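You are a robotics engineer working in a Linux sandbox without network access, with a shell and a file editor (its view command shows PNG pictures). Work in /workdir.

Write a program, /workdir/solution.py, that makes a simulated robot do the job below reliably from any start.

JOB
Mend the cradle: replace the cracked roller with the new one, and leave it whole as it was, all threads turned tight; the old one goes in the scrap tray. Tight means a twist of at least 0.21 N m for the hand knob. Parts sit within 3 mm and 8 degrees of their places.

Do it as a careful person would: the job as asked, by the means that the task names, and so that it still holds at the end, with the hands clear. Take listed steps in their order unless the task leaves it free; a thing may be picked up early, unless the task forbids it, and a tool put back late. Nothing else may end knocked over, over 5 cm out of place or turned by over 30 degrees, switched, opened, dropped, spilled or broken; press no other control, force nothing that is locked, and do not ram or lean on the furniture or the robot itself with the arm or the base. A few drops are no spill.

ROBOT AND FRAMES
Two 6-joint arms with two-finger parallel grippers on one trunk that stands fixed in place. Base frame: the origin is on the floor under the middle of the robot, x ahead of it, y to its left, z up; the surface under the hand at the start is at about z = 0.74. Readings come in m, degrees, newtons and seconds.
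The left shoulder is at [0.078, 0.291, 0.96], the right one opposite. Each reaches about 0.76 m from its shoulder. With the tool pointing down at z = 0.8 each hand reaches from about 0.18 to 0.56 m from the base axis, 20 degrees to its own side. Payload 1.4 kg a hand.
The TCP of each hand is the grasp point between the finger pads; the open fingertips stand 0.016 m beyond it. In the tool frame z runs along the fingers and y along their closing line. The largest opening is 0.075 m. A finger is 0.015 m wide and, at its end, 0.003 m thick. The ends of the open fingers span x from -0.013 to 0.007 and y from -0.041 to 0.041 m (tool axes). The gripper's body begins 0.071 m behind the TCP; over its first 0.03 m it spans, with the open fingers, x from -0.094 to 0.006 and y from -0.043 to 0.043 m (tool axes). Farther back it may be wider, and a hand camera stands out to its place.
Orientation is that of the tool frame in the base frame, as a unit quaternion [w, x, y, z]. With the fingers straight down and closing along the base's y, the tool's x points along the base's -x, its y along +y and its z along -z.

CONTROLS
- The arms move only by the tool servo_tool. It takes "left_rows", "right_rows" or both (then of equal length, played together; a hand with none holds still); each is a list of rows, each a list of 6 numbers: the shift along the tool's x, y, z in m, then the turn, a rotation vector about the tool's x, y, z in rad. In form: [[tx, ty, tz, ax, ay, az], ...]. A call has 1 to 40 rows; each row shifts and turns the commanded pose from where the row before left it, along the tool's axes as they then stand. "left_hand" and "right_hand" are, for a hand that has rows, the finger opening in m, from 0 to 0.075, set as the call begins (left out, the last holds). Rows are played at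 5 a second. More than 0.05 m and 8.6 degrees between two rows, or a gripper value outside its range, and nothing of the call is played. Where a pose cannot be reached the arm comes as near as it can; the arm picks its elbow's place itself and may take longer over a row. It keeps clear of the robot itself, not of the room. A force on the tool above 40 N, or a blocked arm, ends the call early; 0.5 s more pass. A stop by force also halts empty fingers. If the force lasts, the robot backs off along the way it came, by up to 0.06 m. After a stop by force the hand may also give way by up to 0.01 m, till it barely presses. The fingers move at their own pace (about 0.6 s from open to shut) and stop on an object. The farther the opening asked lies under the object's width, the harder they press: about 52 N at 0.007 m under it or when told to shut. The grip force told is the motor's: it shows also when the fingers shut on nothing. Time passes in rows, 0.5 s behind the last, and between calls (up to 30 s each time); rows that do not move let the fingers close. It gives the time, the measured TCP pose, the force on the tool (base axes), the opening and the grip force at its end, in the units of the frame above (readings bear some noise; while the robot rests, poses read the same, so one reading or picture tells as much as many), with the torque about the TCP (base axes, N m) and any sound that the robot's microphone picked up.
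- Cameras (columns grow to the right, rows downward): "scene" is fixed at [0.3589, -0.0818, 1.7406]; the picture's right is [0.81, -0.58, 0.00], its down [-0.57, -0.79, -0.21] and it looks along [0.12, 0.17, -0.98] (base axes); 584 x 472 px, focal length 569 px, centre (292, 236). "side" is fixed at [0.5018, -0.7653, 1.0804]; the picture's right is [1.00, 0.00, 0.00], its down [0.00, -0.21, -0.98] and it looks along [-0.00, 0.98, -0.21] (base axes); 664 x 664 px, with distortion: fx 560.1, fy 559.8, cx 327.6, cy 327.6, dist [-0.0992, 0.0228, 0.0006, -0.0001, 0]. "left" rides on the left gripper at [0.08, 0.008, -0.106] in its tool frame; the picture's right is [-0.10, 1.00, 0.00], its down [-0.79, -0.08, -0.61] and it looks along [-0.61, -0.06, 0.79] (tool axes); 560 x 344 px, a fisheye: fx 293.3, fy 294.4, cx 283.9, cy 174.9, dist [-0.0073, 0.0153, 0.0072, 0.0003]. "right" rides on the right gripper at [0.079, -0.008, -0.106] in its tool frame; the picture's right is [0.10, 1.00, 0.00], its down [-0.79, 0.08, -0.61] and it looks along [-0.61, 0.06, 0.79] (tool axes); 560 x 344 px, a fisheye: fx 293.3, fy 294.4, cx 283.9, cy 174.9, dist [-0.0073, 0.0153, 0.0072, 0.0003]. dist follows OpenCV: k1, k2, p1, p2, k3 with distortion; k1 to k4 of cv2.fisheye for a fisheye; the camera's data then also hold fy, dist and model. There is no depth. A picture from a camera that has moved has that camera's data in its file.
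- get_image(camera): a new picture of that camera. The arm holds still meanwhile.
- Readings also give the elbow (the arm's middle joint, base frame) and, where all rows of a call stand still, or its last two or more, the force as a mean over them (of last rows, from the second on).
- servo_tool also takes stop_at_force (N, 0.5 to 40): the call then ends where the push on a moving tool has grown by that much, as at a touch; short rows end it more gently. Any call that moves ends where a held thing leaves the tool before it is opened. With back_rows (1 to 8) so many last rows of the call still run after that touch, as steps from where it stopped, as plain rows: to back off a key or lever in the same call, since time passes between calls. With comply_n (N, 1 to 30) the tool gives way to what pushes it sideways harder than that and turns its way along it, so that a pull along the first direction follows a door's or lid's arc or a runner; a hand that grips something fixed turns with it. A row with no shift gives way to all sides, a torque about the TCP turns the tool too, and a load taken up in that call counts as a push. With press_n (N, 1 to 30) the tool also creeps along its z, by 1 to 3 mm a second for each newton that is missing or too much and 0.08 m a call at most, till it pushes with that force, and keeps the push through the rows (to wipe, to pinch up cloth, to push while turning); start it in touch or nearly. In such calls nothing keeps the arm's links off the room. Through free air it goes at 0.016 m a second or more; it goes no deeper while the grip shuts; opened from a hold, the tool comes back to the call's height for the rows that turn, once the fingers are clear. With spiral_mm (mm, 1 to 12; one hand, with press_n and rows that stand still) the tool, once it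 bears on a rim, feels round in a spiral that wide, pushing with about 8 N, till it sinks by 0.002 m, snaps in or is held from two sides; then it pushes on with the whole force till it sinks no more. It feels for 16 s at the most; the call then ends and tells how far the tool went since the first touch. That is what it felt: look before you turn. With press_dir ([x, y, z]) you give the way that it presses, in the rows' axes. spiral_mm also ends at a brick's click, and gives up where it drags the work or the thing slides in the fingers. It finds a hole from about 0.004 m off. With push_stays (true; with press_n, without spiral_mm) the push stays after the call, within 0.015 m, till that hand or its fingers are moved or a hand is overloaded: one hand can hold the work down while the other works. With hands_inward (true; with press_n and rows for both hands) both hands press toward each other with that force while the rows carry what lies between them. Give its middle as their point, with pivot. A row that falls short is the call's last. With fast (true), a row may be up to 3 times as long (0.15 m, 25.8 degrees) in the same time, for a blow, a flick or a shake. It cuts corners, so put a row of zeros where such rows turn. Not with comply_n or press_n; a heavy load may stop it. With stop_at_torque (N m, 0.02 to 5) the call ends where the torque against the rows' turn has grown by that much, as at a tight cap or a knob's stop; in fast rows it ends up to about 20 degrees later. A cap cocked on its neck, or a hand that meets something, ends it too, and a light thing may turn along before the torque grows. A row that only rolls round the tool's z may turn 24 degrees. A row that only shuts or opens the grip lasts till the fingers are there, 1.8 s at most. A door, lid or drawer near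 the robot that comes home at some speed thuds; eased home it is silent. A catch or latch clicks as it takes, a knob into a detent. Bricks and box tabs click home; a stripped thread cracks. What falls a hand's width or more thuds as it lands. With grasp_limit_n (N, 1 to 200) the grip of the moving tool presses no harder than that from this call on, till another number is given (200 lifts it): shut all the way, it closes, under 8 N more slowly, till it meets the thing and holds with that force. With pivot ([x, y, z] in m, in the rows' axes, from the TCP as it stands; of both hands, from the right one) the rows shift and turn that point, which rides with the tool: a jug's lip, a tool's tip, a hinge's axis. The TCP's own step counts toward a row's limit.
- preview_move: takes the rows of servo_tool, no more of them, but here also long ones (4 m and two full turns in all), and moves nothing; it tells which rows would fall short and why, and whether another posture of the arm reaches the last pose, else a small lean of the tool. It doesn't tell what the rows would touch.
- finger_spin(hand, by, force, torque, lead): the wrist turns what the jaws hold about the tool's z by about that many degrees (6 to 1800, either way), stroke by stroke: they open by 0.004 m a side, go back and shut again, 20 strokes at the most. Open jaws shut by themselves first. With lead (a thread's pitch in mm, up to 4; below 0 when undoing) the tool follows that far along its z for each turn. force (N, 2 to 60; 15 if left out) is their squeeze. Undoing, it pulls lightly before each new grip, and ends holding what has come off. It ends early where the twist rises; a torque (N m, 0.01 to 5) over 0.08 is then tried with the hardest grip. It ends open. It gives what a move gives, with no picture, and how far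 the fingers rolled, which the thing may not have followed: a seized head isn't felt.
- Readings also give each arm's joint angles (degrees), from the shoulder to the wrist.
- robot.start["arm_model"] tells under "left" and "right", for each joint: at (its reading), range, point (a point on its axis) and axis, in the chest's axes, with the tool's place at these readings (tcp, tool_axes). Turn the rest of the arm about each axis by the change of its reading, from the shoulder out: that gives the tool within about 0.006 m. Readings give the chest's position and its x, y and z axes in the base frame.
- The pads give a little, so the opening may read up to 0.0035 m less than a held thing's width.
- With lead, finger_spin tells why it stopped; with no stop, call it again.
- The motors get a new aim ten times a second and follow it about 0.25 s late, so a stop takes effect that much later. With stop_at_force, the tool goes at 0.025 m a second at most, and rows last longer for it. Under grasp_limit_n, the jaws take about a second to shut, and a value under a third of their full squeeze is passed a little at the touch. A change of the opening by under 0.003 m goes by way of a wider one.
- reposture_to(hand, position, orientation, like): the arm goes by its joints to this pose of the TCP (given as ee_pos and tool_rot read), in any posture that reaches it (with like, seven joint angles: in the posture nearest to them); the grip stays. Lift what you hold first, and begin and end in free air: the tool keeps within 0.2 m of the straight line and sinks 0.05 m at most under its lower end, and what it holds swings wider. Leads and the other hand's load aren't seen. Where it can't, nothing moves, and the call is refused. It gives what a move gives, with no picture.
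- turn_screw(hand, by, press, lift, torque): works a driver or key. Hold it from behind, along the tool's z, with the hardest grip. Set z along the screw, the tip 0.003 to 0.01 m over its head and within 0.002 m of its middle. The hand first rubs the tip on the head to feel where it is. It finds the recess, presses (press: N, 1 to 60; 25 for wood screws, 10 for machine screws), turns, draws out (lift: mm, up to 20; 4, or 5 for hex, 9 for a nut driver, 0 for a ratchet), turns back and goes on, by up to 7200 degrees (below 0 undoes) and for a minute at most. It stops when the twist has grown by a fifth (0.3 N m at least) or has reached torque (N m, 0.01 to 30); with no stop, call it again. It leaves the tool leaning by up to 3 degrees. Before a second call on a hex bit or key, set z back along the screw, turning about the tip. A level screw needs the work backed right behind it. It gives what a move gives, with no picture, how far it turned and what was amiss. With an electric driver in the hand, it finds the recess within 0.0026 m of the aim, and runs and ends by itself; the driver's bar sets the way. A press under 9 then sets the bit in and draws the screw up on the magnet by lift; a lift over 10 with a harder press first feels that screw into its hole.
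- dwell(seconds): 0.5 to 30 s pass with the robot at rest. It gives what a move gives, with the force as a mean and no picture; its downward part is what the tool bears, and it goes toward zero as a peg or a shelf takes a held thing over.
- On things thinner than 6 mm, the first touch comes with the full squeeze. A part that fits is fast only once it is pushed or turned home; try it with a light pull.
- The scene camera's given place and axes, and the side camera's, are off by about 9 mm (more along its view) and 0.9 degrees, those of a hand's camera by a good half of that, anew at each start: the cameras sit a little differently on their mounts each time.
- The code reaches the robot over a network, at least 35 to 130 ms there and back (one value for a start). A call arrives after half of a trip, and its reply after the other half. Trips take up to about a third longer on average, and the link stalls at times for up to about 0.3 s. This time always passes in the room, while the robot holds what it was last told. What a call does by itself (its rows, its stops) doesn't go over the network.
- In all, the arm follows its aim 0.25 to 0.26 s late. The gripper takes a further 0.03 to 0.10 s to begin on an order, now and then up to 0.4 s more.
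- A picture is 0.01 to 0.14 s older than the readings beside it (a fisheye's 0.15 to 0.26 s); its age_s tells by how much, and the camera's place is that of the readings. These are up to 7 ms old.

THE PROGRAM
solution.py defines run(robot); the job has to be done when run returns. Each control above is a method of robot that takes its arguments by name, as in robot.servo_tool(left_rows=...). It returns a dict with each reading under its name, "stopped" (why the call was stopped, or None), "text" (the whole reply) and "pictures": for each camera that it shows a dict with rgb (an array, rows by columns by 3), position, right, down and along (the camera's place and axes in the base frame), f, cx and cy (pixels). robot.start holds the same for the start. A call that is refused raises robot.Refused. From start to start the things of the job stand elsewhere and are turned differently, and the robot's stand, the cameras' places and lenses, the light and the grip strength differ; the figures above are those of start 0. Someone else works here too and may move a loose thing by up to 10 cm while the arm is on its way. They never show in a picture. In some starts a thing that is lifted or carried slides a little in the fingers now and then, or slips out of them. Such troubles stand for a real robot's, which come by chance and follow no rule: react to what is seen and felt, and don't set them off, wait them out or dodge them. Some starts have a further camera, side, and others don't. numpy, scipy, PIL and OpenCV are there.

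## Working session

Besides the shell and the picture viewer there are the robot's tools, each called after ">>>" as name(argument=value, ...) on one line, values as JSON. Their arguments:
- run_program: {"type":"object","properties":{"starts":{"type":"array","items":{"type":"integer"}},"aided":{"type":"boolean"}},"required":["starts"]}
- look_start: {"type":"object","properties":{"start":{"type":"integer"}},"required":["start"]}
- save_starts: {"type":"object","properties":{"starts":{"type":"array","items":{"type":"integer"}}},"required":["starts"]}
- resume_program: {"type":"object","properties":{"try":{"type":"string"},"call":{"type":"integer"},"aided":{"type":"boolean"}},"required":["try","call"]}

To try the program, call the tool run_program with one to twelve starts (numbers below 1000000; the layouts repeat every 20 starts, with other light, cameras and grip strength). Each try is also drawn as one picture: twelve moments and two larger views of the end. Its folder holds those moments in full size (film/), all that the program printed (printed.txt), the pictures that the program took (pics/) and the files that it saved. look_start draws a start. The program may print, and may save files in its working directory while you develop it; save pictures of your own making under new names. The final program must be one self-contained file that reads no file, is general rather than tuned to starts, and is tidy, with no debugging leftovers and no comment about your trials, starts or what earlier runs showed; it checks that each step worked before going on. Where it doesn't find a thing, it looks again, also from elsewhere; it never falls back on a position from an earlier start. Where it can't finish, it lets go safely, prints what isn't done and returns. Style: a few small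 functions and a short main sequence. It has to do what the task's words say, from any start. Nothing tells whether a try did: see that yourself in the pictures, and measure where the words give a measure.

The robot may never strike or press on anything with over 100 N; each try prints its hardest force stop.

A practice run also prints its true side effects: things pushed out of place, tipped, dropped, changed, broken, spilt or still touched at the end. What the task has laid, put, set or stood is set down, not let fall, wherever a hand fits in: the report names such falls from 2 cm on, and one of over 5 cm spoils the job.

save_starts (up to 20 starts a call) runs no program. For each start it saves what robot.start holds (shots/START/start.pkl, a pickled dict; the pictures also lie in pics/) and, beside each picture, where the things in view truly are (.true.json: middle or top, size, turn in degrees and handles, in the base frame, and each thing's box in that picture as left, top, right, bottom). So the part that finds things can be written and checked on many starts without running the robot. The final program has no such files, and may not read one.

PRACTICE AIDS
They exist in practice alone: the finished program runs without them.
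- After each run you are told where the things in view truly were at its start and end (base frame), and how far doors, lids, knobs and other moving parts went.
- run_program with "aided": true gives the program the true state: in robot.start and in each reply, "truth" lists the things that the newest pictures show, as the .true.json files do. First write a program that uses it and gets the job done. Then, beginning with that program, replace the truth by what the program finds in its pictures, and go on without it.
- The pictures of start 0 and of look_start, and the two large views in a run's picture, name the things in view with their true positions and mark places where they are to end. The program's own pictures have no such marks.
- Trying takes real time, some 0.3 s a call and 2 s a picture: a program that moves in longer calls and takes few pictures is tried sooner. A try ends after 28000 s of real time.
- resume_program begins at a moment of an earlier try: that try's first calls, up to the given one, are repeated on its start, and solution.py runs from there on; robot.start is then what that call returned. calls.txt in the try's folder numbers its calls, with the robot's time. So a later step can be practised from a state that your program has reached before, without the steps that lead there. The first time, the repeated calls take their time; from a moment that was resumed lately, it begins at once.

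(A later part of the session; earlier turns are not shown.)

```bash
cd /workdir/dev; cat top.py eye.py rec.py exl.py ex8.py
```

```text
# ------------------------------------------------------------------ the table from above

CELL, CORNER = 0.004, np.array([0.0, -1.0])
GRID = np.dstack([*(np.mgrid[:260, :450] * CELL + CORNER[:, None, None]), np.zeros((260, 450))])


def cells(points):
    index = np.round((points[..., :2] - CORNER) / CELL).astype(int).clip(0, np.array(GRID.shape[:2]) - 1)
    return index[..., 0], index[..., 1]


def from_above(view, paint, z):
    """A picture's mask laid on the grid at the height z: 1 or 0, and NaN outside the picture."""
    return view.sample(view.mask(paint).astype(np.float32), apply(inverse(view.pose), GRID + z * UP))


def grown(mask, radius):
    return ndimage.distance_transform_edt(~mask) * CELL <= radius


def covers(part, points):
    """Which of the points lie over or under an upright part."""
    local = apply(inverse(part.at), points) * [1, 1, 0]
    return ((local >= part.shape.box[0]) & (local <= part.shape.box[1]))[..., :2].all(-1) & part.shape.holds(local)


def search(maps, parts, headings, border=0.012):
    """Where a model's parts best fill the patches of their paint, with none of it around them: a score (1 at
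    best) and the pose on the table."""
    reach = int(max(abs(apply(p.at, p.shape.box)[:, :2]).max() for p in parts) * 1.2 / CELL) + 6
    patch = np.dstack([*np.mgrid[-reach:reach + 1, -reach:reach + 1] * CELL, np.zeros((2 * reach + 1,) * 2)])
    best = -1, np.eye(4)
    for angle in headings:
        score = 0
        for paint, image in maps.items():
            inside = np.any([covers(p, patch) for p in placed(yawed(angle), parts) if p.paint == paint], axis=0)
            around = grown(inside, border) & ~inside
            score = score + cv2.filter2D(image, -1, inside / inside.sum() - around / around.sum()) / len(maps)
        index = np.unravel_index(np.argmax(score), score.shape)
        if score[index] > best[0]:
            best = score[index], shift(*GRID[index] + TABLE * UP) @ yawed(angle)
    return best


# ------------------------------------------------------------------ seeing with a hand's camera

def picture(robot, camera):
    return robot.get_image(camera=camera)["pictures"][camera]


def hand_parts(arm):
    """What the hand hides of its own picture, in the camera's frame."""
    return placed(arm.mount, fingers(arm.width) + [Part(PALM, np.eye(4))])


def find_mount(arm, pictures):
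    """The tool's pose in its camera's frame, from the fingers: they alone stay dark in all the pictures."""
    view = View({**pictures[-1], "rgb": np.max([p["rgb"] for p in pictures], axis=0)})
    doubt = (0.005, 0.005, 0.005, 0.35, 0.35, 0.35)
    return fit(view, inverse(view.pose) @ arm.reading, fingers(arm.width, "dark"), doubt, span=18).pose


def fit_joints(arm, postures, tools):
    """Set the joints' offsets and the arm's base so that these postures give the tool poses that were seen;
    returns the worst miss that is left."""
    scale = np.r_[[0.05] * 6, 0.01, 0.01, 0.003]

    def misses(x):
        arm.true.rest, arm.true.base = arm.told.rest + (x * scale)[:6], shift(*(x * scale)[6:])
        return arm.true.linearise(np.array(tools), np.array(postures))[0] / np.repeat([0.0007, 0.004], 3)

    best = optimize.least_squares(lambda x: np.r_[misses(x).ravel(), x], np.zeros(9), loss="soft_l1", f_scale=2)
    return abs(misses(best.x)).max()


import pickle, glob, os
np.set_printoptions(precision=2, suppress=True, linewidth=200)
REPLAY = None
class Rec:
    def __init__(s, robot):
        s.robot = robot; s.start = robot.start; s.Refused = robot.Refused; s.notes = []; s.truth = {}; s.t = 0; s.n = 0; s.old = []
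        if REPLAY:
            s.old = pickle.load(open(f"/workdir/runs/{REPLAY[0]}/log.pkl", "rb"))[:REPLAY[1] + 1]; s.start = s.old[0][2]
        s.log = [("start", {}, s.start)]
        s.take(s.start)
    def take(s, r):
        s.t = r.get("time_s", s.t)
        if "truth" in r: s.truth = r["truth"]
        if "left_ee_pos" in r: s.last = r
    def __getattr__(s, name):
        def call(**kw):
            s.n += 1
            if s.n < len(s.old):
                n0, kw0, r2 = s.old[s.n]; assert n0 == name, f"replay differs at {s.n}: {n0} {name}"
                s.log.append(s.old[s.n]); r = dict(r2)
                if r.get("pictures"): r["pictures"] = {c: {**p, "rgb": cv2.imdecode(p["rgb"], 1)} for c, p in r["pictures"].items()}
                s.take(r); return r
            r = getattr(s.robot, name)(**kw); s.take(r)
            r2 = dict(r)
            if r.get("pictures"):
                r2["pictures"] = {c: {**p, "rgb": cv2.imencode(".png", p["rgb"], [cv2.IMWRITE_PNG_COMPRESSION, 1])[1]} for c, p in r["pictures"].items()}
            s.log.append((name, kw, r2))
            if r.get("stopped"): s.say("STOP", r["stopped"])
            return r
        return call
    def say(s, *a):
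        s.notes.append(f"[{s.n} {s.t:.0f}s] " + " ".join(str(x) for x in a))
    def dump(s):
        pickle.dump(s.log, open("log.pkl", "wb")); open("notes.txt", "w").write("\n".join(s.notes) + "\n")
def things(R, name): return [t for t in R.truth if t["name"] == name]
def err(A, B): return np.r_[(A[:3, 3] - B[:3, 3]) * 1000, np.degrees(rotvec(A @ inverse(B)))]
def run(robot):
    global say
    R = Rec(robot); say = R.say
    try: job(R)
    except Exception:
        import traceback; R.say(traceback.format_exc()); print(traceback.format_exc()[-600:])
    R.dump()

def park(arm):
    g = 1 if arm.side == "left" else -1
    T = arm.tool.copy(); T[2, 3] = 1.0
    q0 = arm.true.solve(T, arm.q)[0]
    az = 80 * g
    q1 = arm.told.solve(shift(*arm.told.points[0, :2], 1.02) @ yawed(az) @ shift(0.22) @ pointing(0))[0]
    arm.follow([q0, q1])
def cradle_truth(R):
    c = things(R, "roller cradle")[0]; return shift(*c["centre"][:2], TABLE) @ yawed(c["yaw"])
def calibrate(R, a, W):
    shots = []
    for x, d, extra, yaw, lean in ((0, .13, 5, 0, 0), (.06, .11, 0, 45, 0), (0, .10, 0, 0, -15), (-.05, .09, 10, -70, 0), (0, .10, 25, 0, 15), (-.05, .08, 10, 70, 0)):
        at = W @ shift(x, 0, 0.06); at = shift(*at[:3, 3])
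        for tilt in range(0, 60, 3):
            T = at @ pointing(a.true.azimuth(at), tilt + extra, lean) @ yawed(yaw) @ shift(z=-d)
            T[2, 3] = max(T[2, 3], 0.89)
            q, ok = a.true.solve(T)
            if ok and q[2] > 0.5: break
        a.follow([q] if shots else [a.true.solve(shift(z=0.06) @ T, q)[0], q]); a.play([a.aim] * 2)
        shots.append((a.posture, picture(R, a.side)))
    a.mount = find_mount(a, [p for q, p in shots])
    fits = [fit(View(p), a.mount @ inverse(a.told.forward(q)) @ W, whole_cradle(), (.02, .02, .02, 5, 5, 5), hand_parts(a), span=45) for q, p in shots]
    worst = fit_joints(a, [q for q, p in shots], [W @ inverse(f.pose) @ a.mount for f in fits])
    say("calib", a.side, np.array([f.share() for f in fits]), round(worst, 1), np.degrees(a.true.rest - a.told.rest), a.true.base[:3, 3] * 1000)
def look(R, a, W, parts, doubt=(.004, .004, .002, .5, .5, 1.5), span=15):
    v = View(picture(R, a.side)); cam = a.tool @ inverse(a.mount)
    f = fit(v, inverse(cam) @ W, parts, doubt, hand_parts(a), span=span)
    return cam @ f.pose, f
def knob_grasp(towards, tilt): return shift(z=0.0125) @ pointing(towards, tilt) @ shift(0.001, 0, -0.008)
def stroke_plan(a, K):
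    az = a.true.azimuth(K); best = None
    for tilt in range(0, 46, 5):
        H = az + np.arange(-120, 121, 5)
        q, ok = a.true.solve(np.array([K @ knob_grasp(h, tilt) for h in H])); ok &= (q[:, 2] > np.radians(30)) & (abs(q[:, 3]) < np.radians(80))
        lab, n = ndimage.label(ok)
        if not ok[24]: continue
        run = H[lab == lab[24]]; span = min(180, (np.ptp(run) // 60) * 60)
        if span and (best is None or span > best[0]): best = span, tilt, run.mean()
    return best
def arc(a, K, tilt, h0, h1, rise=0, step=15):
    n = int(abs(h1 - h0) / step) + 1; q = a.q; out = []
    for s in np.arange(1, n + 1) / n:
        q = a.true.solve(shift(z=rise * s) @ K @ knob_grasp(h0 + (h1 - h0) * s, tilt), q, beyond=0.03)[0]; out.append(q)
    return out
def over(a, T, z=0.90):
    up = a.tool.copy(); up[2, 3] = max(z, up[2, 3]); T2 = T.copy(); T2[2, 3] = max(z, T[2, 3])
    q, ok = a.true.solve(T); q2 = a.true.solve(T2, q)[0]
    a.follow([*a.line(up, 0.025), q2, q])
def knob_truth(R, K):
    k = min(things(R, "hand knob"), key=lambda k: np.hypot(*(k["centre"][:2] - K[:2, 3]))); return k

def park(arm):
    g = 1 if arm.side == "left" else -1
    T = arm.tool.copy(); T[2, 3] = 1.0
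    q0 = arm.true.solve(T, arm.q)[0]
    az = 80 * g
    q1 = arm.told.solve(shift(*arm.told.points[0, :2], 1.02) @ yawed(az) @ shift(0.22) @ pointing(0))[0]
    arm.follow([q0, q1])
def cradle_truth(R):
    c = things(R, "roller cradle")[0]; return shift(*c["centre"][:2], TABLE) @ yawed(c["yaw"])
def calibrate(R, a, W):
    shots = []
    for x, d, extra, yaw, lean in ((0, .13, 5, 0, 0), (.06, .11, 0, 45, 0), (0, .10, 0, 0, -15), (-.05, .09, 10, -70, 0), (0, .10, 25, 0, 15), (-.05, .08, 10, 70, 0)):
        at = W @ shift(x, 0, 0.06); at = shift(*at[:3, 3])
        for tilt in range(0, 60, 3):
            T = at @ pointing(a.true.azimuth(at), tilt + extra, lean) @ yawed(yaw) @ shift(z=-d)
            T[2, 3] = max(T[2, 3], 0.89)
            q, ok = a.true.solve(T)
            if ok and q[2] > 0.5: break
        a.follow([q] if shots else [a.true.solve(shift(z=0.06) @ T, q)[0], q]); a.play([a.aim] * 2)
        shots.append((a.posture, picture(R, a.side)))
    a.mount = find_mount(a, [p for q, p in shots])
    fits = [fit(View(p), a.mount @ inverse(a.told.forward(q)) @ W, whole_cradle(), (.02, .02, .02, 5, 5, 5), hand_parts(a), span=45) for q, p in shots]
    worst = fit_joints(a, [q for q, p in shots], [W @ inverse(f.pose) @ a.mount for f in fits])
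    say("calib", a.side, np.array([f.share() for f in fits]), round(worst, 1), np.degrees(a.true.rest - a.told.rest), a.true.base[:3, 3] * 1000)
def look(R, a, W, parts, doubt=(.004, .004, .002, .5, .5, 1.5), span=15):
    v = View(picture(R, a.side)); cam = a.tool @ inverse(a.mount)
    f = fit(v, inverse(cam) @ W, parts, doubt, hand_parts(a), span=span)
    return cam @ f.pose, f
def knob_grasp(towards, tilt): return shift(z=0.0125) @ pointing(towards, tilt) @ shift(0.001, 0, -0.008)
def stroke_plan(a, K):
    az = a.true.azimuth(K); best = None
    for tilt in range(0, 46, 5):
        H = az + np.arange(-120, 121, 5)
        q, ok = a.true.solve(np.array([K @ knob_grasp(h, tilt) for h in H])); ok &= (q[:, 2] > np.radians(30)) & (abs(q[:, 3]) < np.radians(80))
        lab, n = ndimage.label(ok)
        if not ok[24]: continue
        run = H[lab == lab[24]]; span = min(180, (np.ptp(run) // 60) * 60)
        if span and (best is None or span > best[0]): best = span, tilt, run.mean()
    return best
def arc(a, K, tilt, h0, h1, rise=0, step=15):
    n = int(abs(h1 - h0) / step) + 1; q = a.q; out = []
    for s in np.arange(1, n + 1) / n:
        q = a.true.solve(shift(z=rise * s) @ K @ knob_grasp(h0 + (h1 - h0) * s, tilt), q, beyond=0.03)[0]; out.append(q)
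    return out
def over(a, T, z=0.90):
    up = a.tool.copy(); up[2, 3] = max(z, up[2, 3]); T2 = T.copy(); T2[2, 3] = max(z, T[2, 3])
    q, ok = a.true.solve(T); q2 = a.true.solve(T2, q)[0]
    a.follow([*a.line(up, 0.025), q2, q])
def knob_truth(R, K):
    k = min(things(R, "hand knob"), key=lambda k: np.hypot(*(k["centre"][:2] - K[:2, 3]))); return k
def undo(R, a, W, x):
    K = shift(*apply(W, [x, 0, 0.058])); span, tilt, mid = stroke_plan(a, K); h0, h1 = mid - span / 2, mid + span / 2
    say("knob", x, "r", np.hypot(*(K[:2, 3] - a.true.points[0, :2])).round(3), span, tilt, mid)
    a.grip(0.05); over(a, K @ knob_grasp(mid, tilt) @ shift(z=-0.05))
    parts = whole_cradle()
    W, f = look(R, a, W, parts); say("look", round(f.share(), 2), err(W, cradle_truth(R)))
    K = shift(*apply(W, [x, 0, 0.058]))
    a.follow(a.line(K @ knob_grasp(mid, tilt) @ shift(z=-0.02))); a.trim(K @ knob_grasp(mid, tilt) @ shift(z=-0.02), within=0.002)
    W, f = look(R, a, W, parts); say("look", round(f.share(), 2), err(W, cradle_truth(R)))
    K = shift(*apply(W, [x, 0, 0.058]))
    a.follow(a.line(K @ knob_grasp(mid, tilt), 0.006)); say("down", err(a.tool, K @ knob_grasp(mid, tilt)))
    a.follow(arc(a, K, tilt, mid, h0), pace=20)
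    turned = 0; bias = np.zeros(3)
    while turned < 8.5 * 360:
        G = K @ knob_grasp(h0, tilt); e0 = err(a.tool, G); n = R.n; bias -= 0.6 * e0[:3] / 1000
        a.trim(G, within=0.002); e1 = err(a.tool, G); n = R.n - n
        rise = 0.00125 * span / 360
        a.follow(arc(a, K, tilt, h0, h1, rise), free=False, opening=0.0, pace=20); turned += span
        if turned < 6.2 * 360: K = shift(z=rise) @ K
        k = knob_truth(R, K); e2 = err(a.tool, K @ knob_grasp(h1, tilt))
        say(" ", turned, "start", e0[:3], n, e1[:3], "end", e2, "w", a.width, "knob", k["centre"][2], k["yaw"], "cradle", err(cradle_truth(R), W0)[[0, 1, 5]])
        if turned >= 5.5 * 360:
            z = a.tool[2, 3]; a.follow(a.line(shift(z=0.008) @ a.tool, 0.004), free=False)
            say("   pull", round((a.tool[2, 3] - z) * 1000, 1), knob_truth(R, K)["centre"][2], things(R, "roller cradle")[0]["tilt"])
            if a.tool[2, 3] - z > 0.004: break
            a.follow(a.line(K @ knob_grasp(h1, tilt), 0.004), free=False)
        a.follow(arc(a, shift(*bias) @ K, tilt, h1, h0), opening=0.05, pace=20)
    a.follow(a.line(shift(z=0.03) @ a.tool, 0.006)); picture(R, a.side)
    return W, tilt, mid
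def put_down(R, a, T):
    over(a, shift(z=0.02) @ T, 0.86); a.trim(shift(z=0.012) @ T, within=0.002); picture(R, a.side)
    a.follow(a.line(shift(z=-0.003) @ T, 0.004), free=False); say("down", err(a.tool, T))
def job(R):
    global W0
    arms = {s: Arm(R, s) for s in ("left", "right")}
    for a in arms.values(): park(a)
    picture(R, "scene"); W = W0 = cradle_truth(R)
    a = min(arms.values(), key=lambda a: max(np.hypot(*(apply(W, [x, 0, 0])[:2] - a.true.points[0, :2])) for x in (-.102, .102)))
    calibrate(R, a, W)
    for x in (0.102, -0.102):
        W, tilt, mid = undo(R, a, W, x)
        S = shift(*apply(W0, [x * 0.3, -0.12, 0] if W0[1, 3] < -0.15 else [x * 0.3 - 0.07, 0.12, 0]))
        put_down(R, a, S @ knob_grasp(a.true.azimuth(S), tilt)); a.grip(0.05); a.follow(a.line(a.tool @ shift(z=-0.06))); picture(R, a.side)
        say("laid", knob_truth(R, S))
    say("file", os.path.exists("/workdir/runs/004_start6/log.pkl"), os.getcwd())
```

```bash
cd /workdir/dev; cat t11.py t12.py fake.py dv.py plan.py ex10.py; cat exlib.py | head -50
```

```text
exec(open('/workdir/dev/plan.py').read().split("if __name__")[0])
S=pickle.load(open('parked.pkl','rb'))
for i in range(20):
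    if i not in S: S[i]=(pickle.load(open(f'/workdir/shots/{i}/start.pkl','rb'))['pictures']['scene'],None)
ims=[]
def e(T,t,per=180): return np.r_[(T[:2,3]-t['centre'][:2])*1000,(heading(T[:,0])-t['yaw']+per/2)%per-per/2].round(0)
for i in range(20):
    t0=time.time(); v=View(S[i][0]); TT=truth(i); g=lambda n:[t for t in TT if t['name']==n]
    M=lambda p,z:np.nan_to_num(from_above(v,p,TABLE+z))
    res=[]
    for k in range(3):
        parts=[Part(SPOOL,shift(x,0,AXLE),'brown' if j==k else 'green') for j,x in enumerate(SLOTS)]
        res.append(search({p:M(p,.05) for p in('green','brown')},parts,range(0,360 if k==0 else 180,5))) if k<2 else None
    sc,W=res[1]; body=covers(Part(Prism([rectangle(.125,.095)],0,1),W),GRID)
    gr=M('green',.026)*~body
    sr,Rr=search({'green':gr},[Part(SPOOL,np.eye(4),'green')],range(0,180,5))
    rest=(gr>.5)&~grown(covers(Part(SPOOL,Rr),GRID),.02)
    s2,_=search({'green':(gr*rest).astype(np.float32)},[Part(SPOOL,np.eye(4),'green')],range(0,180,5))
    st,Tr=search({'red':M('red',.025)},[Part(TRAY,np.eye(4),'red')],range(0,180,5))
    ed=from_above(v,'any',TABLE); known=grown(body|covers(Part(SPOOL,Rr),GRID),.015)
    rest=ndimage.binary_opening(rest); near=grown(rest,.11)
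    cl=~grown(~grown((ed>.5)&near&~known,.025),.025)
    mp=np.where(np.isnan(ed),.5,cl).astype(np.float32)
    cen=GRID[rest].mean(0); h=heading(cen-W[:3,3])-90
    sl,Lf=search({'any':mp},[Part(CARD,np.eye(4),'any')],h+np.arange(-60,61,2),border=.02)
    c=g('roller cradle')[0]; new=[t for t in g('roller') if np.hypot(*(np.array(t['centre'][:2])-c['centre'][:2]))>.1][0]
    print(i,'cradle %.2f/%.2f'%(sc,res[0][0]),e(W,c),'roller %.2f/%.2f'%(sr,s2),e(Rr,new),'tray %.2f'%st,e(Tr,g('scrap tray')[0]),'leaf %.2f'%sl,[e(Lf@shift(y=.095),t,360) for t in g('roller leaflet')],'%.1fs'%(time.time()-t0))
    im=np.nan_to_num(v.sample(S[i][0]['rgb'].astype(np.float32),apply(inverse(v.pose),GRID+TABLE*UP)))[...,::-1].astype(np.uint8).copy()
    im[cl]=im[cl]*.7
    for T,hx,hy in((W,.114,.08),(Rr,.024,.058),(Tr,.055,.095),(Lf@shift(y=.06),.21,.06)):
        P=np.array(cells(apply(T,np.c_[rectangle(hx,hy),np.zeros(4)]))).T[:,::-1]; cv2.polylines(im,[P.astype(np.int32)],True,(0,0,255),1)
    ims.append(im[::-1,::-1][:240,20:440].copy())
grid(ims,4)
exec(open('/workdir/dev/dv.py').read())
exec(open('/workdir/dev/eye.py').read())
class A: pass
cr=cradle_body(); fr=keeper_frame(cr)
rol=[p for x,c in zip(SLOTS,('green','brown','green')) for p in placed(shift(x,0,AXLE),roller('',c).parts)]
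kn=[p for x in STUDS for p in placed(shift(x,0,DECK),hand_knob(cr,x).parts)]
old=rol+[Part(WINDOW, shift(z=0.052), "light", (0.0005, 0.0005, 0, 0, 0, 0.3), False), Part(PLATE, shift(z=0.052))]+placed(fr.at,fr.parts[1:])+kn
new=cr.parts+rol+placed(fr.at,fr.parts)+kn
new2=placed(np.eye(4),cr.parts,paint=None)+rol+placed(fr.at,fr.parts)+kn
ims=[]
for run,side in (('007_start0','left'),('007_start1','right'),('007_start4','left'),('007_start9','left'),('007_start10','right'),('007_start19','right')):
    L=load(run); X=[s for s in shots(L) if s[1]==side]; c=[t for t in L[0][2]['truth'] if t['name']=='roller cradle'][0]; W=shift(*c['centre'][:2],.74)@yawed(c['yaw'])
    a=A(); a.told=Chain(L[0][2],side); a.true=Chain(L[0][2],side); a.reading=qp(X[-1][3],side); a.width=X[-1][3][side+'_gripper_width']; a.mount=find_mount(a,[s[2] for s in X])
    Q=[a.told.solve(qp(s[3],side),np.radians(s[3][side+'_joint angles'])[JOINTS],beyond=1)[0] for s in X]; V=[View(s[2]) for s in X]; P0=None
    for nm,parts in(('old',old),('new',new),('new2',new2)):
        t=time.time(); F=[fit(v,a.mount@inverse(a.told.forward(q))@W,parts,(.02,.02,.02,5,5,5),hand_parts(a),span=45) for v,q in zip(V,Q)]
        P=np.array([W@inverse(f.pose)@a.mount for f in F]); w=fit_joints(a,Q,P); P0=P if P0 is None else P0
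        print(run,nm,np.array([f.share() for f in F]),'%.1f'%w,'rms',(a.true.linearise(P,np.array(Q))[0]*np.repeat([1000,57.3],3)).std(0),'vs old %.2f'%(abs(P-P0)[:,:3,3].max()*1000),'%.1fs'%(time.time()-t))
        if nm=='new': ims.append(draw(V[1],X[1][2]['rgb'],placed(F[1].pose,F[1].parts),hand_parts(a),sc=1))
grid(ims,3)
# kinematic stand-in for syntax checks
import pickle,sys,json,glob,numpy as np
exec(open('/workdir/solution.py').read())
class Fake:
    class Refused(Exception): pass
    def __init__(s,i):
        s.start=pickle.load(open(f'/workdir/shots/{i}/start.pkl','rb')); s.r=dict(s.start); s.ch={k:Chain(s.start,k) for k in('left','right')}
        T={}
        for f in glob.glob(f'/workdir/shots/{i}/pics/*.true.json'):
            d=json.load(open(f)); d=d['things'] if isinstance(d,dict) else d
            for t in d: T[(t['name'],str(t.get('centre')))]=t
        s.r['truth']=s.start['truth']=list(T.values()); s.q={k:c.rest.copy() for k,c in s.ch.items()}; s.T={k:c.tool.copy() for k,c in s.ch.items()}; s.r['stopped']=None
    def servo_tool(s,**kw):
        for k in s.ch:
            rows=kw.get(k+'_rows')
            if rows:
                assert len(rows)<=40
                for r in rows:
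                    m=3 if kw.get('fast') else 1
                    assert np.linalg.norm(r[:3])<.05*m and np.linalg.norm(r[3:])<.15*m,r
                    s.T[k]=s.T[k]@pose(r[:3],r[3:]); c,ok=s.ch[k].solve(s.T[k],s.q[k],beyond=.1); assert ok
                    s.q[k]=np.clip(s.q[k],c-np.radians([.4,2,1,1.5,1,1]),c+np.radians([.5,1.6,1.2,1.2,1.1,1]))
                T=s.ch[k].forward(s.q[k]); x,y,z,w=Rotation.from_matrix(T[:3,:3]).as_quat()
                s.r={**s.r,k+'_ee_pos':T[:3,3].tolist(),k+'_tool_rot':[w,x,y,z],k+'_joint angles':np.degrees(np.insert(s.q[k],2,0)).tolist(),'time_s':s.r['time_s']+.2*len(rows)+.6,'pictures':{}}
        return s.r
    def get_image(s,camera): return {'pictures':{camera:s.start['pictures'][camera]}}
if __name__=='__main__':
    import os; os.chdir('/tmp'); run(Fake(int(sys.argv[1]))); print(open('notes.txt').read())
for _f in('head','geo','chain','arm','shapes','fitting','things','top'): exec(open(f'/workdir/dev/{_f}.py').read())
import pickle,glob,time,sys,json
np.set_printoptions(precision=2,suppress=True,linewidth=220)
def qp(r,s):
    q=r[s+'_tool_rot']; T=shift(*r[s+'_ee_pos']); T[:3,:3]=Rotation.from_quat(q[1:]+q[:1]).as_matrix(); return T
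def draw(view,rgb,parts,hiding=(),sc=2,im=None,col=(0,0,255)):
    if im is None: im=cv2.resize(rgb[...,::-1],None,fx=sc,fy=sc,interpolation=cv2.INTER_CUBIC)
    for p in parts:
        if not p.paint: continue
        P,_=visible_outline(view,p,list(parts)+list(hiding))
        for u in view.pixels(P): cv2.circle(im,tuple(((u+.5)*sc*16-8).astype(int)),11,col,-1,cv2.LINE_AA,4)
    return im
def grid(ims,cols,name='/workdir/v/a.png'):
    ims=list(ims); H=max(i.shape[0] for i in ims); W=max(i.shape[1] for i in ims)
    ims=[np.pad(i,((0,H-i.shape[0]),(0,W-i.shape[1]),(0,0))) for i in ims]
    while len(ims)%cols: ims.append(ims[0]*0)
    cv2.imwrite(name,np.vstack([np.hstack(ims[i:i+cols]) for i in range(0,len(ims),cols)]))
def load(run):
    L=pickle.load(open(glob.glob(f'/workdir/runs/{run}/log.pkl')[0],'rb'))
    for n,kw,r in L[1:]:
        for p in r.get('pictures',{}).values(): p['rgb']=cv2.imdecode(p['rgb'],1)
    return L
def shots(L):
    last=L[0][2]
    for i,(t,kw,r) in enumerate(L):
        if 'left_ee_pos' in r: last=r
        if i:
            for c,p in r.get('pictures',{}).items(): yield i,c,p,last,r.get('truth')
def err(A, B): return np.r_[(A[:3, 3] - B[:3, 3]) * 1000, np.degrees(rotvec(A @ inverse(B)))]
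def history(L,side):
    """true commanded posture (assuming it starts at the first reading) and readings"""
    ch=Chain(L[0][2],side); C=qp(L[0][2],side); q=ch.rest.copy(); c=q.copy(); out=[]
    for i,(n,kw,r) in enumerate(L):
        if kw.get(side+'_rows'):
            for row in kw[side+'_rows']:
                C=C@pose(row[:3],row[3:]); c=ch.solve(C,c,beyond=1)[0]
            q=ch.solve(qp(r,side),np.radians(r[side+'_joint angles'])[JOINTS],beyond=1)[0]
            if r['stopped']: C=qp(r,side); c=q
            out.append((i,np.degrees(c),np.degrees(q),np.array(r[side+'_joint angles'])[JOINTS],len(kw[side+'_rows']),r))
    return out
def plot(x,y,cols=None,line=True,W=300,H=170,step=1):
    im=np.full((H,W,3),255,np.uint8); x=np.array(x,float);y=np.array(y,float)
    f=lambda v,a,n:(v-a.min())/max(np.ptp(a),1e-9)*(n-30)+15
    for g in np.arange(np.ceil(y.min()/step),y.max()/step)*step:
        yy=int(H-f(g,y,H)); cv2.line(im,(0,yy),(W,yy),(210,210,210)); cv2.putText(im,'%g'%g,(0,yy),0,.35,(0,0,0))
    P=np.c_[f(x,x,W),H-f(y,y,H)].astype(np.int32)
    if line: cv2.polylines(im,[P],False,(120,120,120),1,cv2.LINE_AA)
    for i,p in enumerate(P): cv2.circle(im,tuple(map(int,p)),2,(0,0,0) if cols is None else cols[i],-1)
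    cv2.rectangle(im,(0,0),(W-1,H-1),(0,0,0)); return im
exec(open('/workdir/dev/dv.py').read())
import json
def truth(i):
    T={}
    for f in glob.glob(f'/workdir/shots/{i}/pics/*.true.json'):
        d=json.load(open(f)); d=d['things'] if isinstance(d,dict) and 'things' in d else d
        for t in d:
            k=(t['name'],tuple(np.round(t.get('centre',t.get('top')),3)))
            T[k]=t
    return list(T.values())
def px(p): return np.array([ (0.65-p[1])*300, (0.95-p[0])*300])
if __name__=='__main__':
  ims=[]
  for i in range(20):
    st=pickle.load(open(f'/workdir/shots/{i}/start.pkl','rb')); v=View(st['pictures']['scene'])
    X,Y=np.meshgrid(0.95-np.arange(300)/300,0.65-np.arange(460)/300,indexing='ij')
    P=np.dstack([X,Y,X*0+.74]); im=np.nan_to_num(v.sample(st['pictures']['scene']['rgb'].astype(np.float32),apply(inverse(v.pose),P)))[...,::-1].astype(np.uint8).copy()
    for t in truth(i):
        if 'centre' not in t: continue
        c=apply(shift(*t['centre'])@yawed(t['yaw']),np.c_[rectangle(t['size'][0]/2,t['size'][1]/2),np.zeros(4)])
        cv2.polylines(im,[np.array([px(p) for p in c]).astype(np.int32)],True,(255,0,0),1)
    for y in(-.3,.3):
        for r in(.485,.62): cv2.circle(im,tuple(px([.06,y]).astype(int)),int(r*300),(0,255,255),1)
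    cv2.putText(im,str(i),(3,14),0,0.5,(0,0,255),1); ims.append(im)
  grid(ims,4)
  for t in truth(0): print({k:v for k,v in t.items() if k!='box'})

def T_of(t, z=None):
    return shift(*t["centre"][:2], t["centre"][2] if z is None else z) @ yawed(t["yaw"])
def show(R, name): return [(t["centre"], t["yaw"], t["tilt"]) for t in things(R, name)]
def job(R):
    arms = resumed(R, "009_start6", 139); a = arms["right"]; W = cradle_truth(R)
    a.grip(OPEN); up = a.tool.copy(); up[2, 3] = 0.95; a.follow(a.line(up, 0.03))
    calibrate(R, a, W)
    G = shift(0, -0.074, 0.058 + 0.005 + 0.016) @ pointing(0)
    a.grip(0.025); over(a, W @ G @ shift(z=-0.05)); a.land(W @ G @ shift(z=-0.03))
    W, f = look(R, a, W, whole_cradle()[:-2]); say("look", f.share(), err(W, cradle_truth(R)))
    for k in range(3):
        ok = a.land(W @ G, a.line(W @ G @ shift(z=-0.01)) if k == 0 else (), tries=1); say("land", err(a.tool, W @ G), np.degrees(a.offset))
    picture(R, "right"); a.grip(0); say("grip", a.width, err(a.tool, W @ G)); picture(R, "right")
    for dz in (0.01, 0.02, 0.035, 0.06):
        a.follow(a.line(shift(z=dz) @ W @ G, 0.004)); say("lift", dz, err(a.tool, shift(z=dz) @ W @ G), show(R, "keeper frame"), show(R, "roller cradle"), a.width); picture(R, "right")
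    S = shift(0.5, -0.465, TABLE - 0.052) @ yawed(-90)
    a.follow(a.line(shift(z=0.11) @ S @ G, 0.025)); picture(R, "right"); say(show(R, "keeper frame"))
    a.land(shift(z=0.012) @ S @ G, a.line(shift(z=0.02) @ S @ G)); say("above", show(R, "keeper frame"))
    a.follow(a.line(shift(z=-0.003) @ S @ G, 0.004)); say("down", err(a.tool, S @ G), show(R, "keeper frame"))
    a.grip(0.025); a.follow(a.line(a.tool @ shift(z=-0.05))); say("laid", show(R, "keeper frame")); picture(R, "right")
    a.grip(OPEN)
    for x, y, h, t, d in ((0, 0, 18, 0, .07), (0, .07, 18, 0, .03), (0, -.05, 18, 0, .03), (.1, 0, -72, 0, .03), (0, 0, -72, 0, .06), (-.1, 0, 60, 10, .03), (0, .07, 18, 25, .03)):
        T = shift(*apply(W, [x, y, 0.07])) @ pointing(h, t) @ shift(z=-d); over(a, T, 0.87); a.play([a.aim] * 2); picture(R, "right")
    up = a.tool.copy(); up[2, 3] = 0.92; a.follow(a.line(up, 0.03))
    pickle.dump((a.true.rest, a.true.base, a.mount, a.offset), open("cal.pkl", "wb"))
import numpy as np, pickle, time
from scipy.spatial.transform import Rotation as Rot
np.set_printoptions(precision=4,suppress=True,linewidth=200)
def rv(v): return Rot.from_rotvec(v).as_matrix()
def rz(d): return rv([0,0,np.radians(d)])
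def qm(q): return Rot.from_quat([q[1],q[2],q[3],q[0]]).as_matrix()
DOWN=np.diag([-1.,1,-1])
LOG=[]
def keep(tag,r):
    LOG.append((tag,r)); return r
def dump(): pickle.dump(LOG,open('log.pkl','wb'))
class Arm:
    def __init__(s,robot,side):
        s.robot=robot; s.side=side; s.take(robot.start); s.cp,s.cR=s.p.copy(),s.R.copy()
    def take(s,r):
        s.r=r
        if s.side+'_ee_pos' in r:
            s.p=np.array(r[s.side+'_ee_pos']); s.R=qm(r[s.side+'_tool_rot'])
        return r
    def show(s,tag=''):
        r=s.r;k=s.side
        print(f"{tag:10s} t={r['time_s']:.1f} p={s.p} dp={(s.p-s.cp)*1000} dR={np.degrees(Rot.from_matrix(s.R@s.cR.T).as_rotvec()).round(1)} F={r[k+'_wrist_force']} T={r[k+'_wrist_torque']} w={r[k+'_gripper_width']} ff={r[k+'_finger_force']} stop={r['stopped']}")
    def move(s,p,R=None,step=0.03,ang=7,still=0,hand=None,**kw):
        R=s.cR if R is None else R
        p=np.array(p,float)
        w=Rot.from_matrix(s.cR.T@R).as_rotvec()
        n=int(max(1,np.ceil(np.linalg.norm(p-s.cp)/step),np.ceil(np.degrees(np.linalg.norm(w))/ang)))
        rows=[list((s.cR@rv(w*i/n)).T@(p-s.cp)/n)+list(w/n) for i in range(n)]+[[0]*6]*still
        if hand is not None: kw[s.side+'_hand']=hand
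        for i in range(0,len(rows),40):
            s.take(keep('move',s.robot.servo_tool(**{s.side+'_rows':[[float(x) for x in r] for r in rows[i:i+40]]},**kw)))
        s.cp,s.cR=p,R
        return s.r
    def goto(s,p,R,n=3,**kw):
        p=np.array(p,float)
        s.move(p+(s.cp-s.p),R,**kw); s.show('goto')
        for _ in range(n):
            s.move(s.cp+(p-s.p),R@s.R.T@s.cR,still=1); print('   err',(s.p-p)*1000,np.degrees(Rot.from_matrix(s.R@R.T).as_rotvec()).round(1))
    def pic(s,cam=None,tag='pic'):
        return keep(tag,s.robot.get_image(camera=cam or s.side))
def things(r,name): return [t for t in r['truth'] if t['name']==name]
```

View /workdir/start0/pics/000_scene.png

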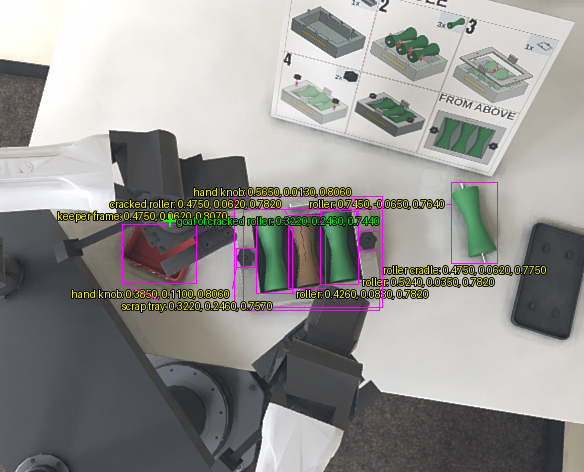

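View /workdir/start0/pics/000_side.png

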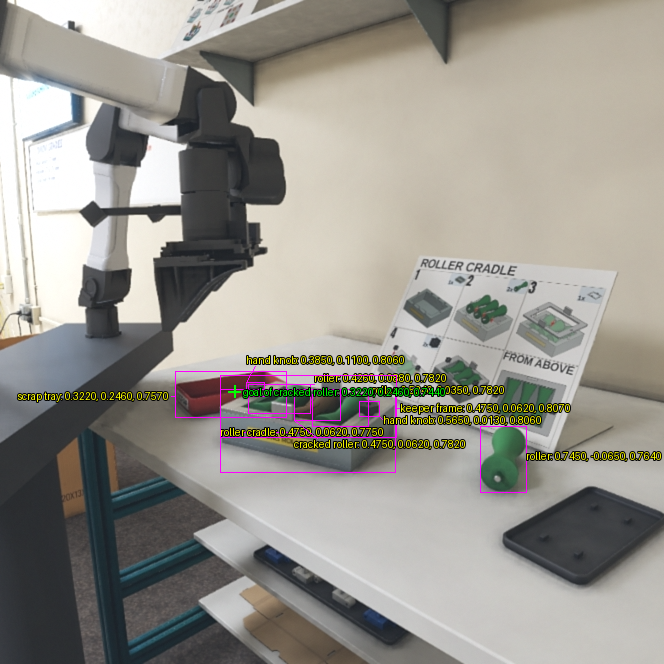

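```bash
cd /workdir/dev; python plan.py; python t11.py | cut -c1-200; cp ../v/a.png ../v/b.png; python plan.py >/dev/null
```

```text
{'name': 'roller cradle', 'centre': [0.475, 0.062, 0.775], 'size': [0.224, 0.16, 0.071], 'yaw': -28.0, 'tilt': 0, 'foot_top_z': [0.74, 0.811]}
{'name': 'roller', 'centre': [0.426, 0.088, 0.782], 'size': [0.048, 0.148, 0.048], 'yaw': -28.0, 'tilt': 0, 'foot_top_z': [0.758, 0.806]}
{'name': 'roller', 'centre': [0.745, -0.065, 0.764], 'size': [0.048, 0.148, 0.048], 'yaw': -24.0, 'tilt': 0, 'foot_top_z': [0.74, 0.788]}
{'name': 'roller', 'centre': [0.524, 0.035, 0.782], 'size': [0.048, 0.148, 0.048], 'yaw': -28.0, 'tilt': 0, 'foot_top_z': [0.758, 0.806]}
{'name': 'keeper frame', 'centre': [0.475, 0.062, 0.807], 'size': [0.228, 0.16, 0.03], 'yaw': -28.0, 'tilt': 0, 'foot_top_z': [0.792, 0.822]}
{'name': 'hand knob', 'centre': [0.385, 0.11, 0.806], 'size': [0.032, 0.032, 0.016], 'yaw': -28.0, 'tilt': 0, 'foot_top_z': [0.798, 0.814]}
{'name': 'hand knob', 'centre': [0.565, 0.013, 0.806], 'size': [0.032, 0.032, 0.016], 'yaw': -28.0, 'tilt': 0, 'foot_top_z': [0.798, 0.814]}
{'name': 'cracked roller', 'centre': [0.475, 0.062, 0.782], 'size': [0.048, 0.148, 0.048], 'yaw': -28.0, 'tilt': 0, 'foot_top_z': [0.758, 0.806]}
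{'name': 'turn scrap', 'top': [0.322, 0.246, 0.744], 'size': [0.104, 0.184], 'yaw': -60.0}
{'name': 'scrap tray', 'centre': [0.322, 0.246, 0.757], 'size': [0.11, 0.19, 0.035], 'yaw': -60.0, 'tilt': 0, 'foot_top_z': [0.74, 0.775]}
0 cradle 0.84/0.64 [  9. -10.  -2.] roller 0.83/0.34 [ 11. -11.  -1.] tray 0.78 [ 10. -10.   0.] leaf 0.42 [] 2.3s
1 cradle 0.84/0.63 [-19.  -6.   2.] roller 0.83/0.36 [-14. -11.   2.] tray 0.63 [ -8. -31.  -1.] leaf 0.43 [array([  9., -53.,   1.])] 2.3s
2 cradle 0.86/0.64 [-7. 10.  1.] roller 0.84/0.35 [-2. 11.  0.] tray 0.76 [-9.  9.  1.] leaf 0.47 [array([ 41., -33.,  -1.])] 2.3s
3 cradle 0.82/0.64 [ 2. -8. -3.] roller 0.83/0.35 [  5. -12.   0.] tray 0.62 [18.  0.  2.] leaf 0.48 [] 2.2s
4 cradle 0.84/0.63 [-7.  5. -2.] roller 0.81/0.35 [-5.  2.  2.] tray 0.62 [ 3. -1. -7.] leaf 0.34 [array([ 19., -42.,  -1.])] 2.1s
5 cradle 0.82/0.64 [-9. 11.  2.] roller 0.82/0.40 [ 0. 12.  1.] tray 0.72 [-11.  15.   2.] leaf 0.42 [array([ 31., -37.,   6.])] 2.1s
6 cradle 0.78/0.58 [16. 13.  2.] roller 0.71/0.32 [11. 12.  3.] tray 0.42 [-7. 15. -3.] leaf 0.35 [array([ 56.,  14., -94.])] 2.1s
7 cradle 0.73/0.54 [-11.   4.   1.] roller 0.86/0.35 [-8.  6.  5.] tray 0.76 [-20. -11.   3.] leaf 0.49 [] 2.1s
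8 cradle 0.81/0.61 [-3.  5. -1.] roller 0.81/0.32 [ 0.  6. -2.] tray 0.74 [ 0.  3. -1.] leaf 0.40 [array([238., -23., -47.])] 2.2s
9 cradle 0.85/0.65 [ -4. -21.  -1.] roller 0.82/0.36 [ -2. -21.  -2.] tray 0.64 [  7. -37.   1.] leaf 0.43 [] 2.2s
10 cradle 0.85/0.64 [13. -6.  0.] roller 0.74/0.36 [13. -4.  0.] tray 0.82 [11. -6.  2.] leaf 0.46 [array([ 21., -77.,  -0.])] 2.1s
11 cradle 0.57/0.42 [-5. 11.  1.] roller 0.80/0.36 [0. 5. 2.] tray 0.75 [-3.  8.  3.] leaf 0.38 [array([ 15., -41.,   1.])] 2.1s
12 cradle 0.81/0.62 [ 3.  1. -1.] roller 0.77/0.33 [ 7. -3.  0.] tray 0.68 [ 18. -18.   0.] leaf 0.43 [] 2.1s
13 cradle 0.84/0.62 [17. -2. -2.] roller 0.81/0.42 [15. -5. -1.] tray 0.60 [32. -9. -4.] leaf 0.45 [] 2.2s
14 cradle 0.86/0.64 [18. 22.  0.] roller 0.66/0.34 [24. 12.  0.] tray 0.56 [ 9. 21. -2.] leaf 0.38 [array([ 171., -187.,  -50.])] 2.2s
15 cradle 0.76/0.65 [-22.  13.   0.] roller 0.83/0.38 [-20.  13.   0.] tray 0.25 [17. 41. 31.] leaf 0.50 [array([ 22., -38.,  -0.])] 2.2s
16 cradle 0.86/0.63 [-1.  5.  0.] roller 0.85/0.33 [-6. -1. -3.] tray 0.74 [2. 5. 1.] leaf 0.35 [] 2.2s
17 cradle 0.82/0.62 [ 1.  3. -1.] roller 0.84/0.34 [5. 4. 1.] tray 0.40 [ 43. -16.  74.] leaf 0.45 [] 2.2s
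18 cradle 0.64/0.48 [-4. 16.  3.] roller 0.88/0.43 [-8. 19.  0.] tray 0.33 [-14.   6.   0.] leaf 0.48 [] 2.2s
19 cradle 0.83/0.62 [19. -5.  1.] roller 0.73/0.32 [21. -9.  1.] tray 0.89 [22. -3. -2.] leaf 0.43 [array([  1., -64.,  -0.])] 2.1s
```

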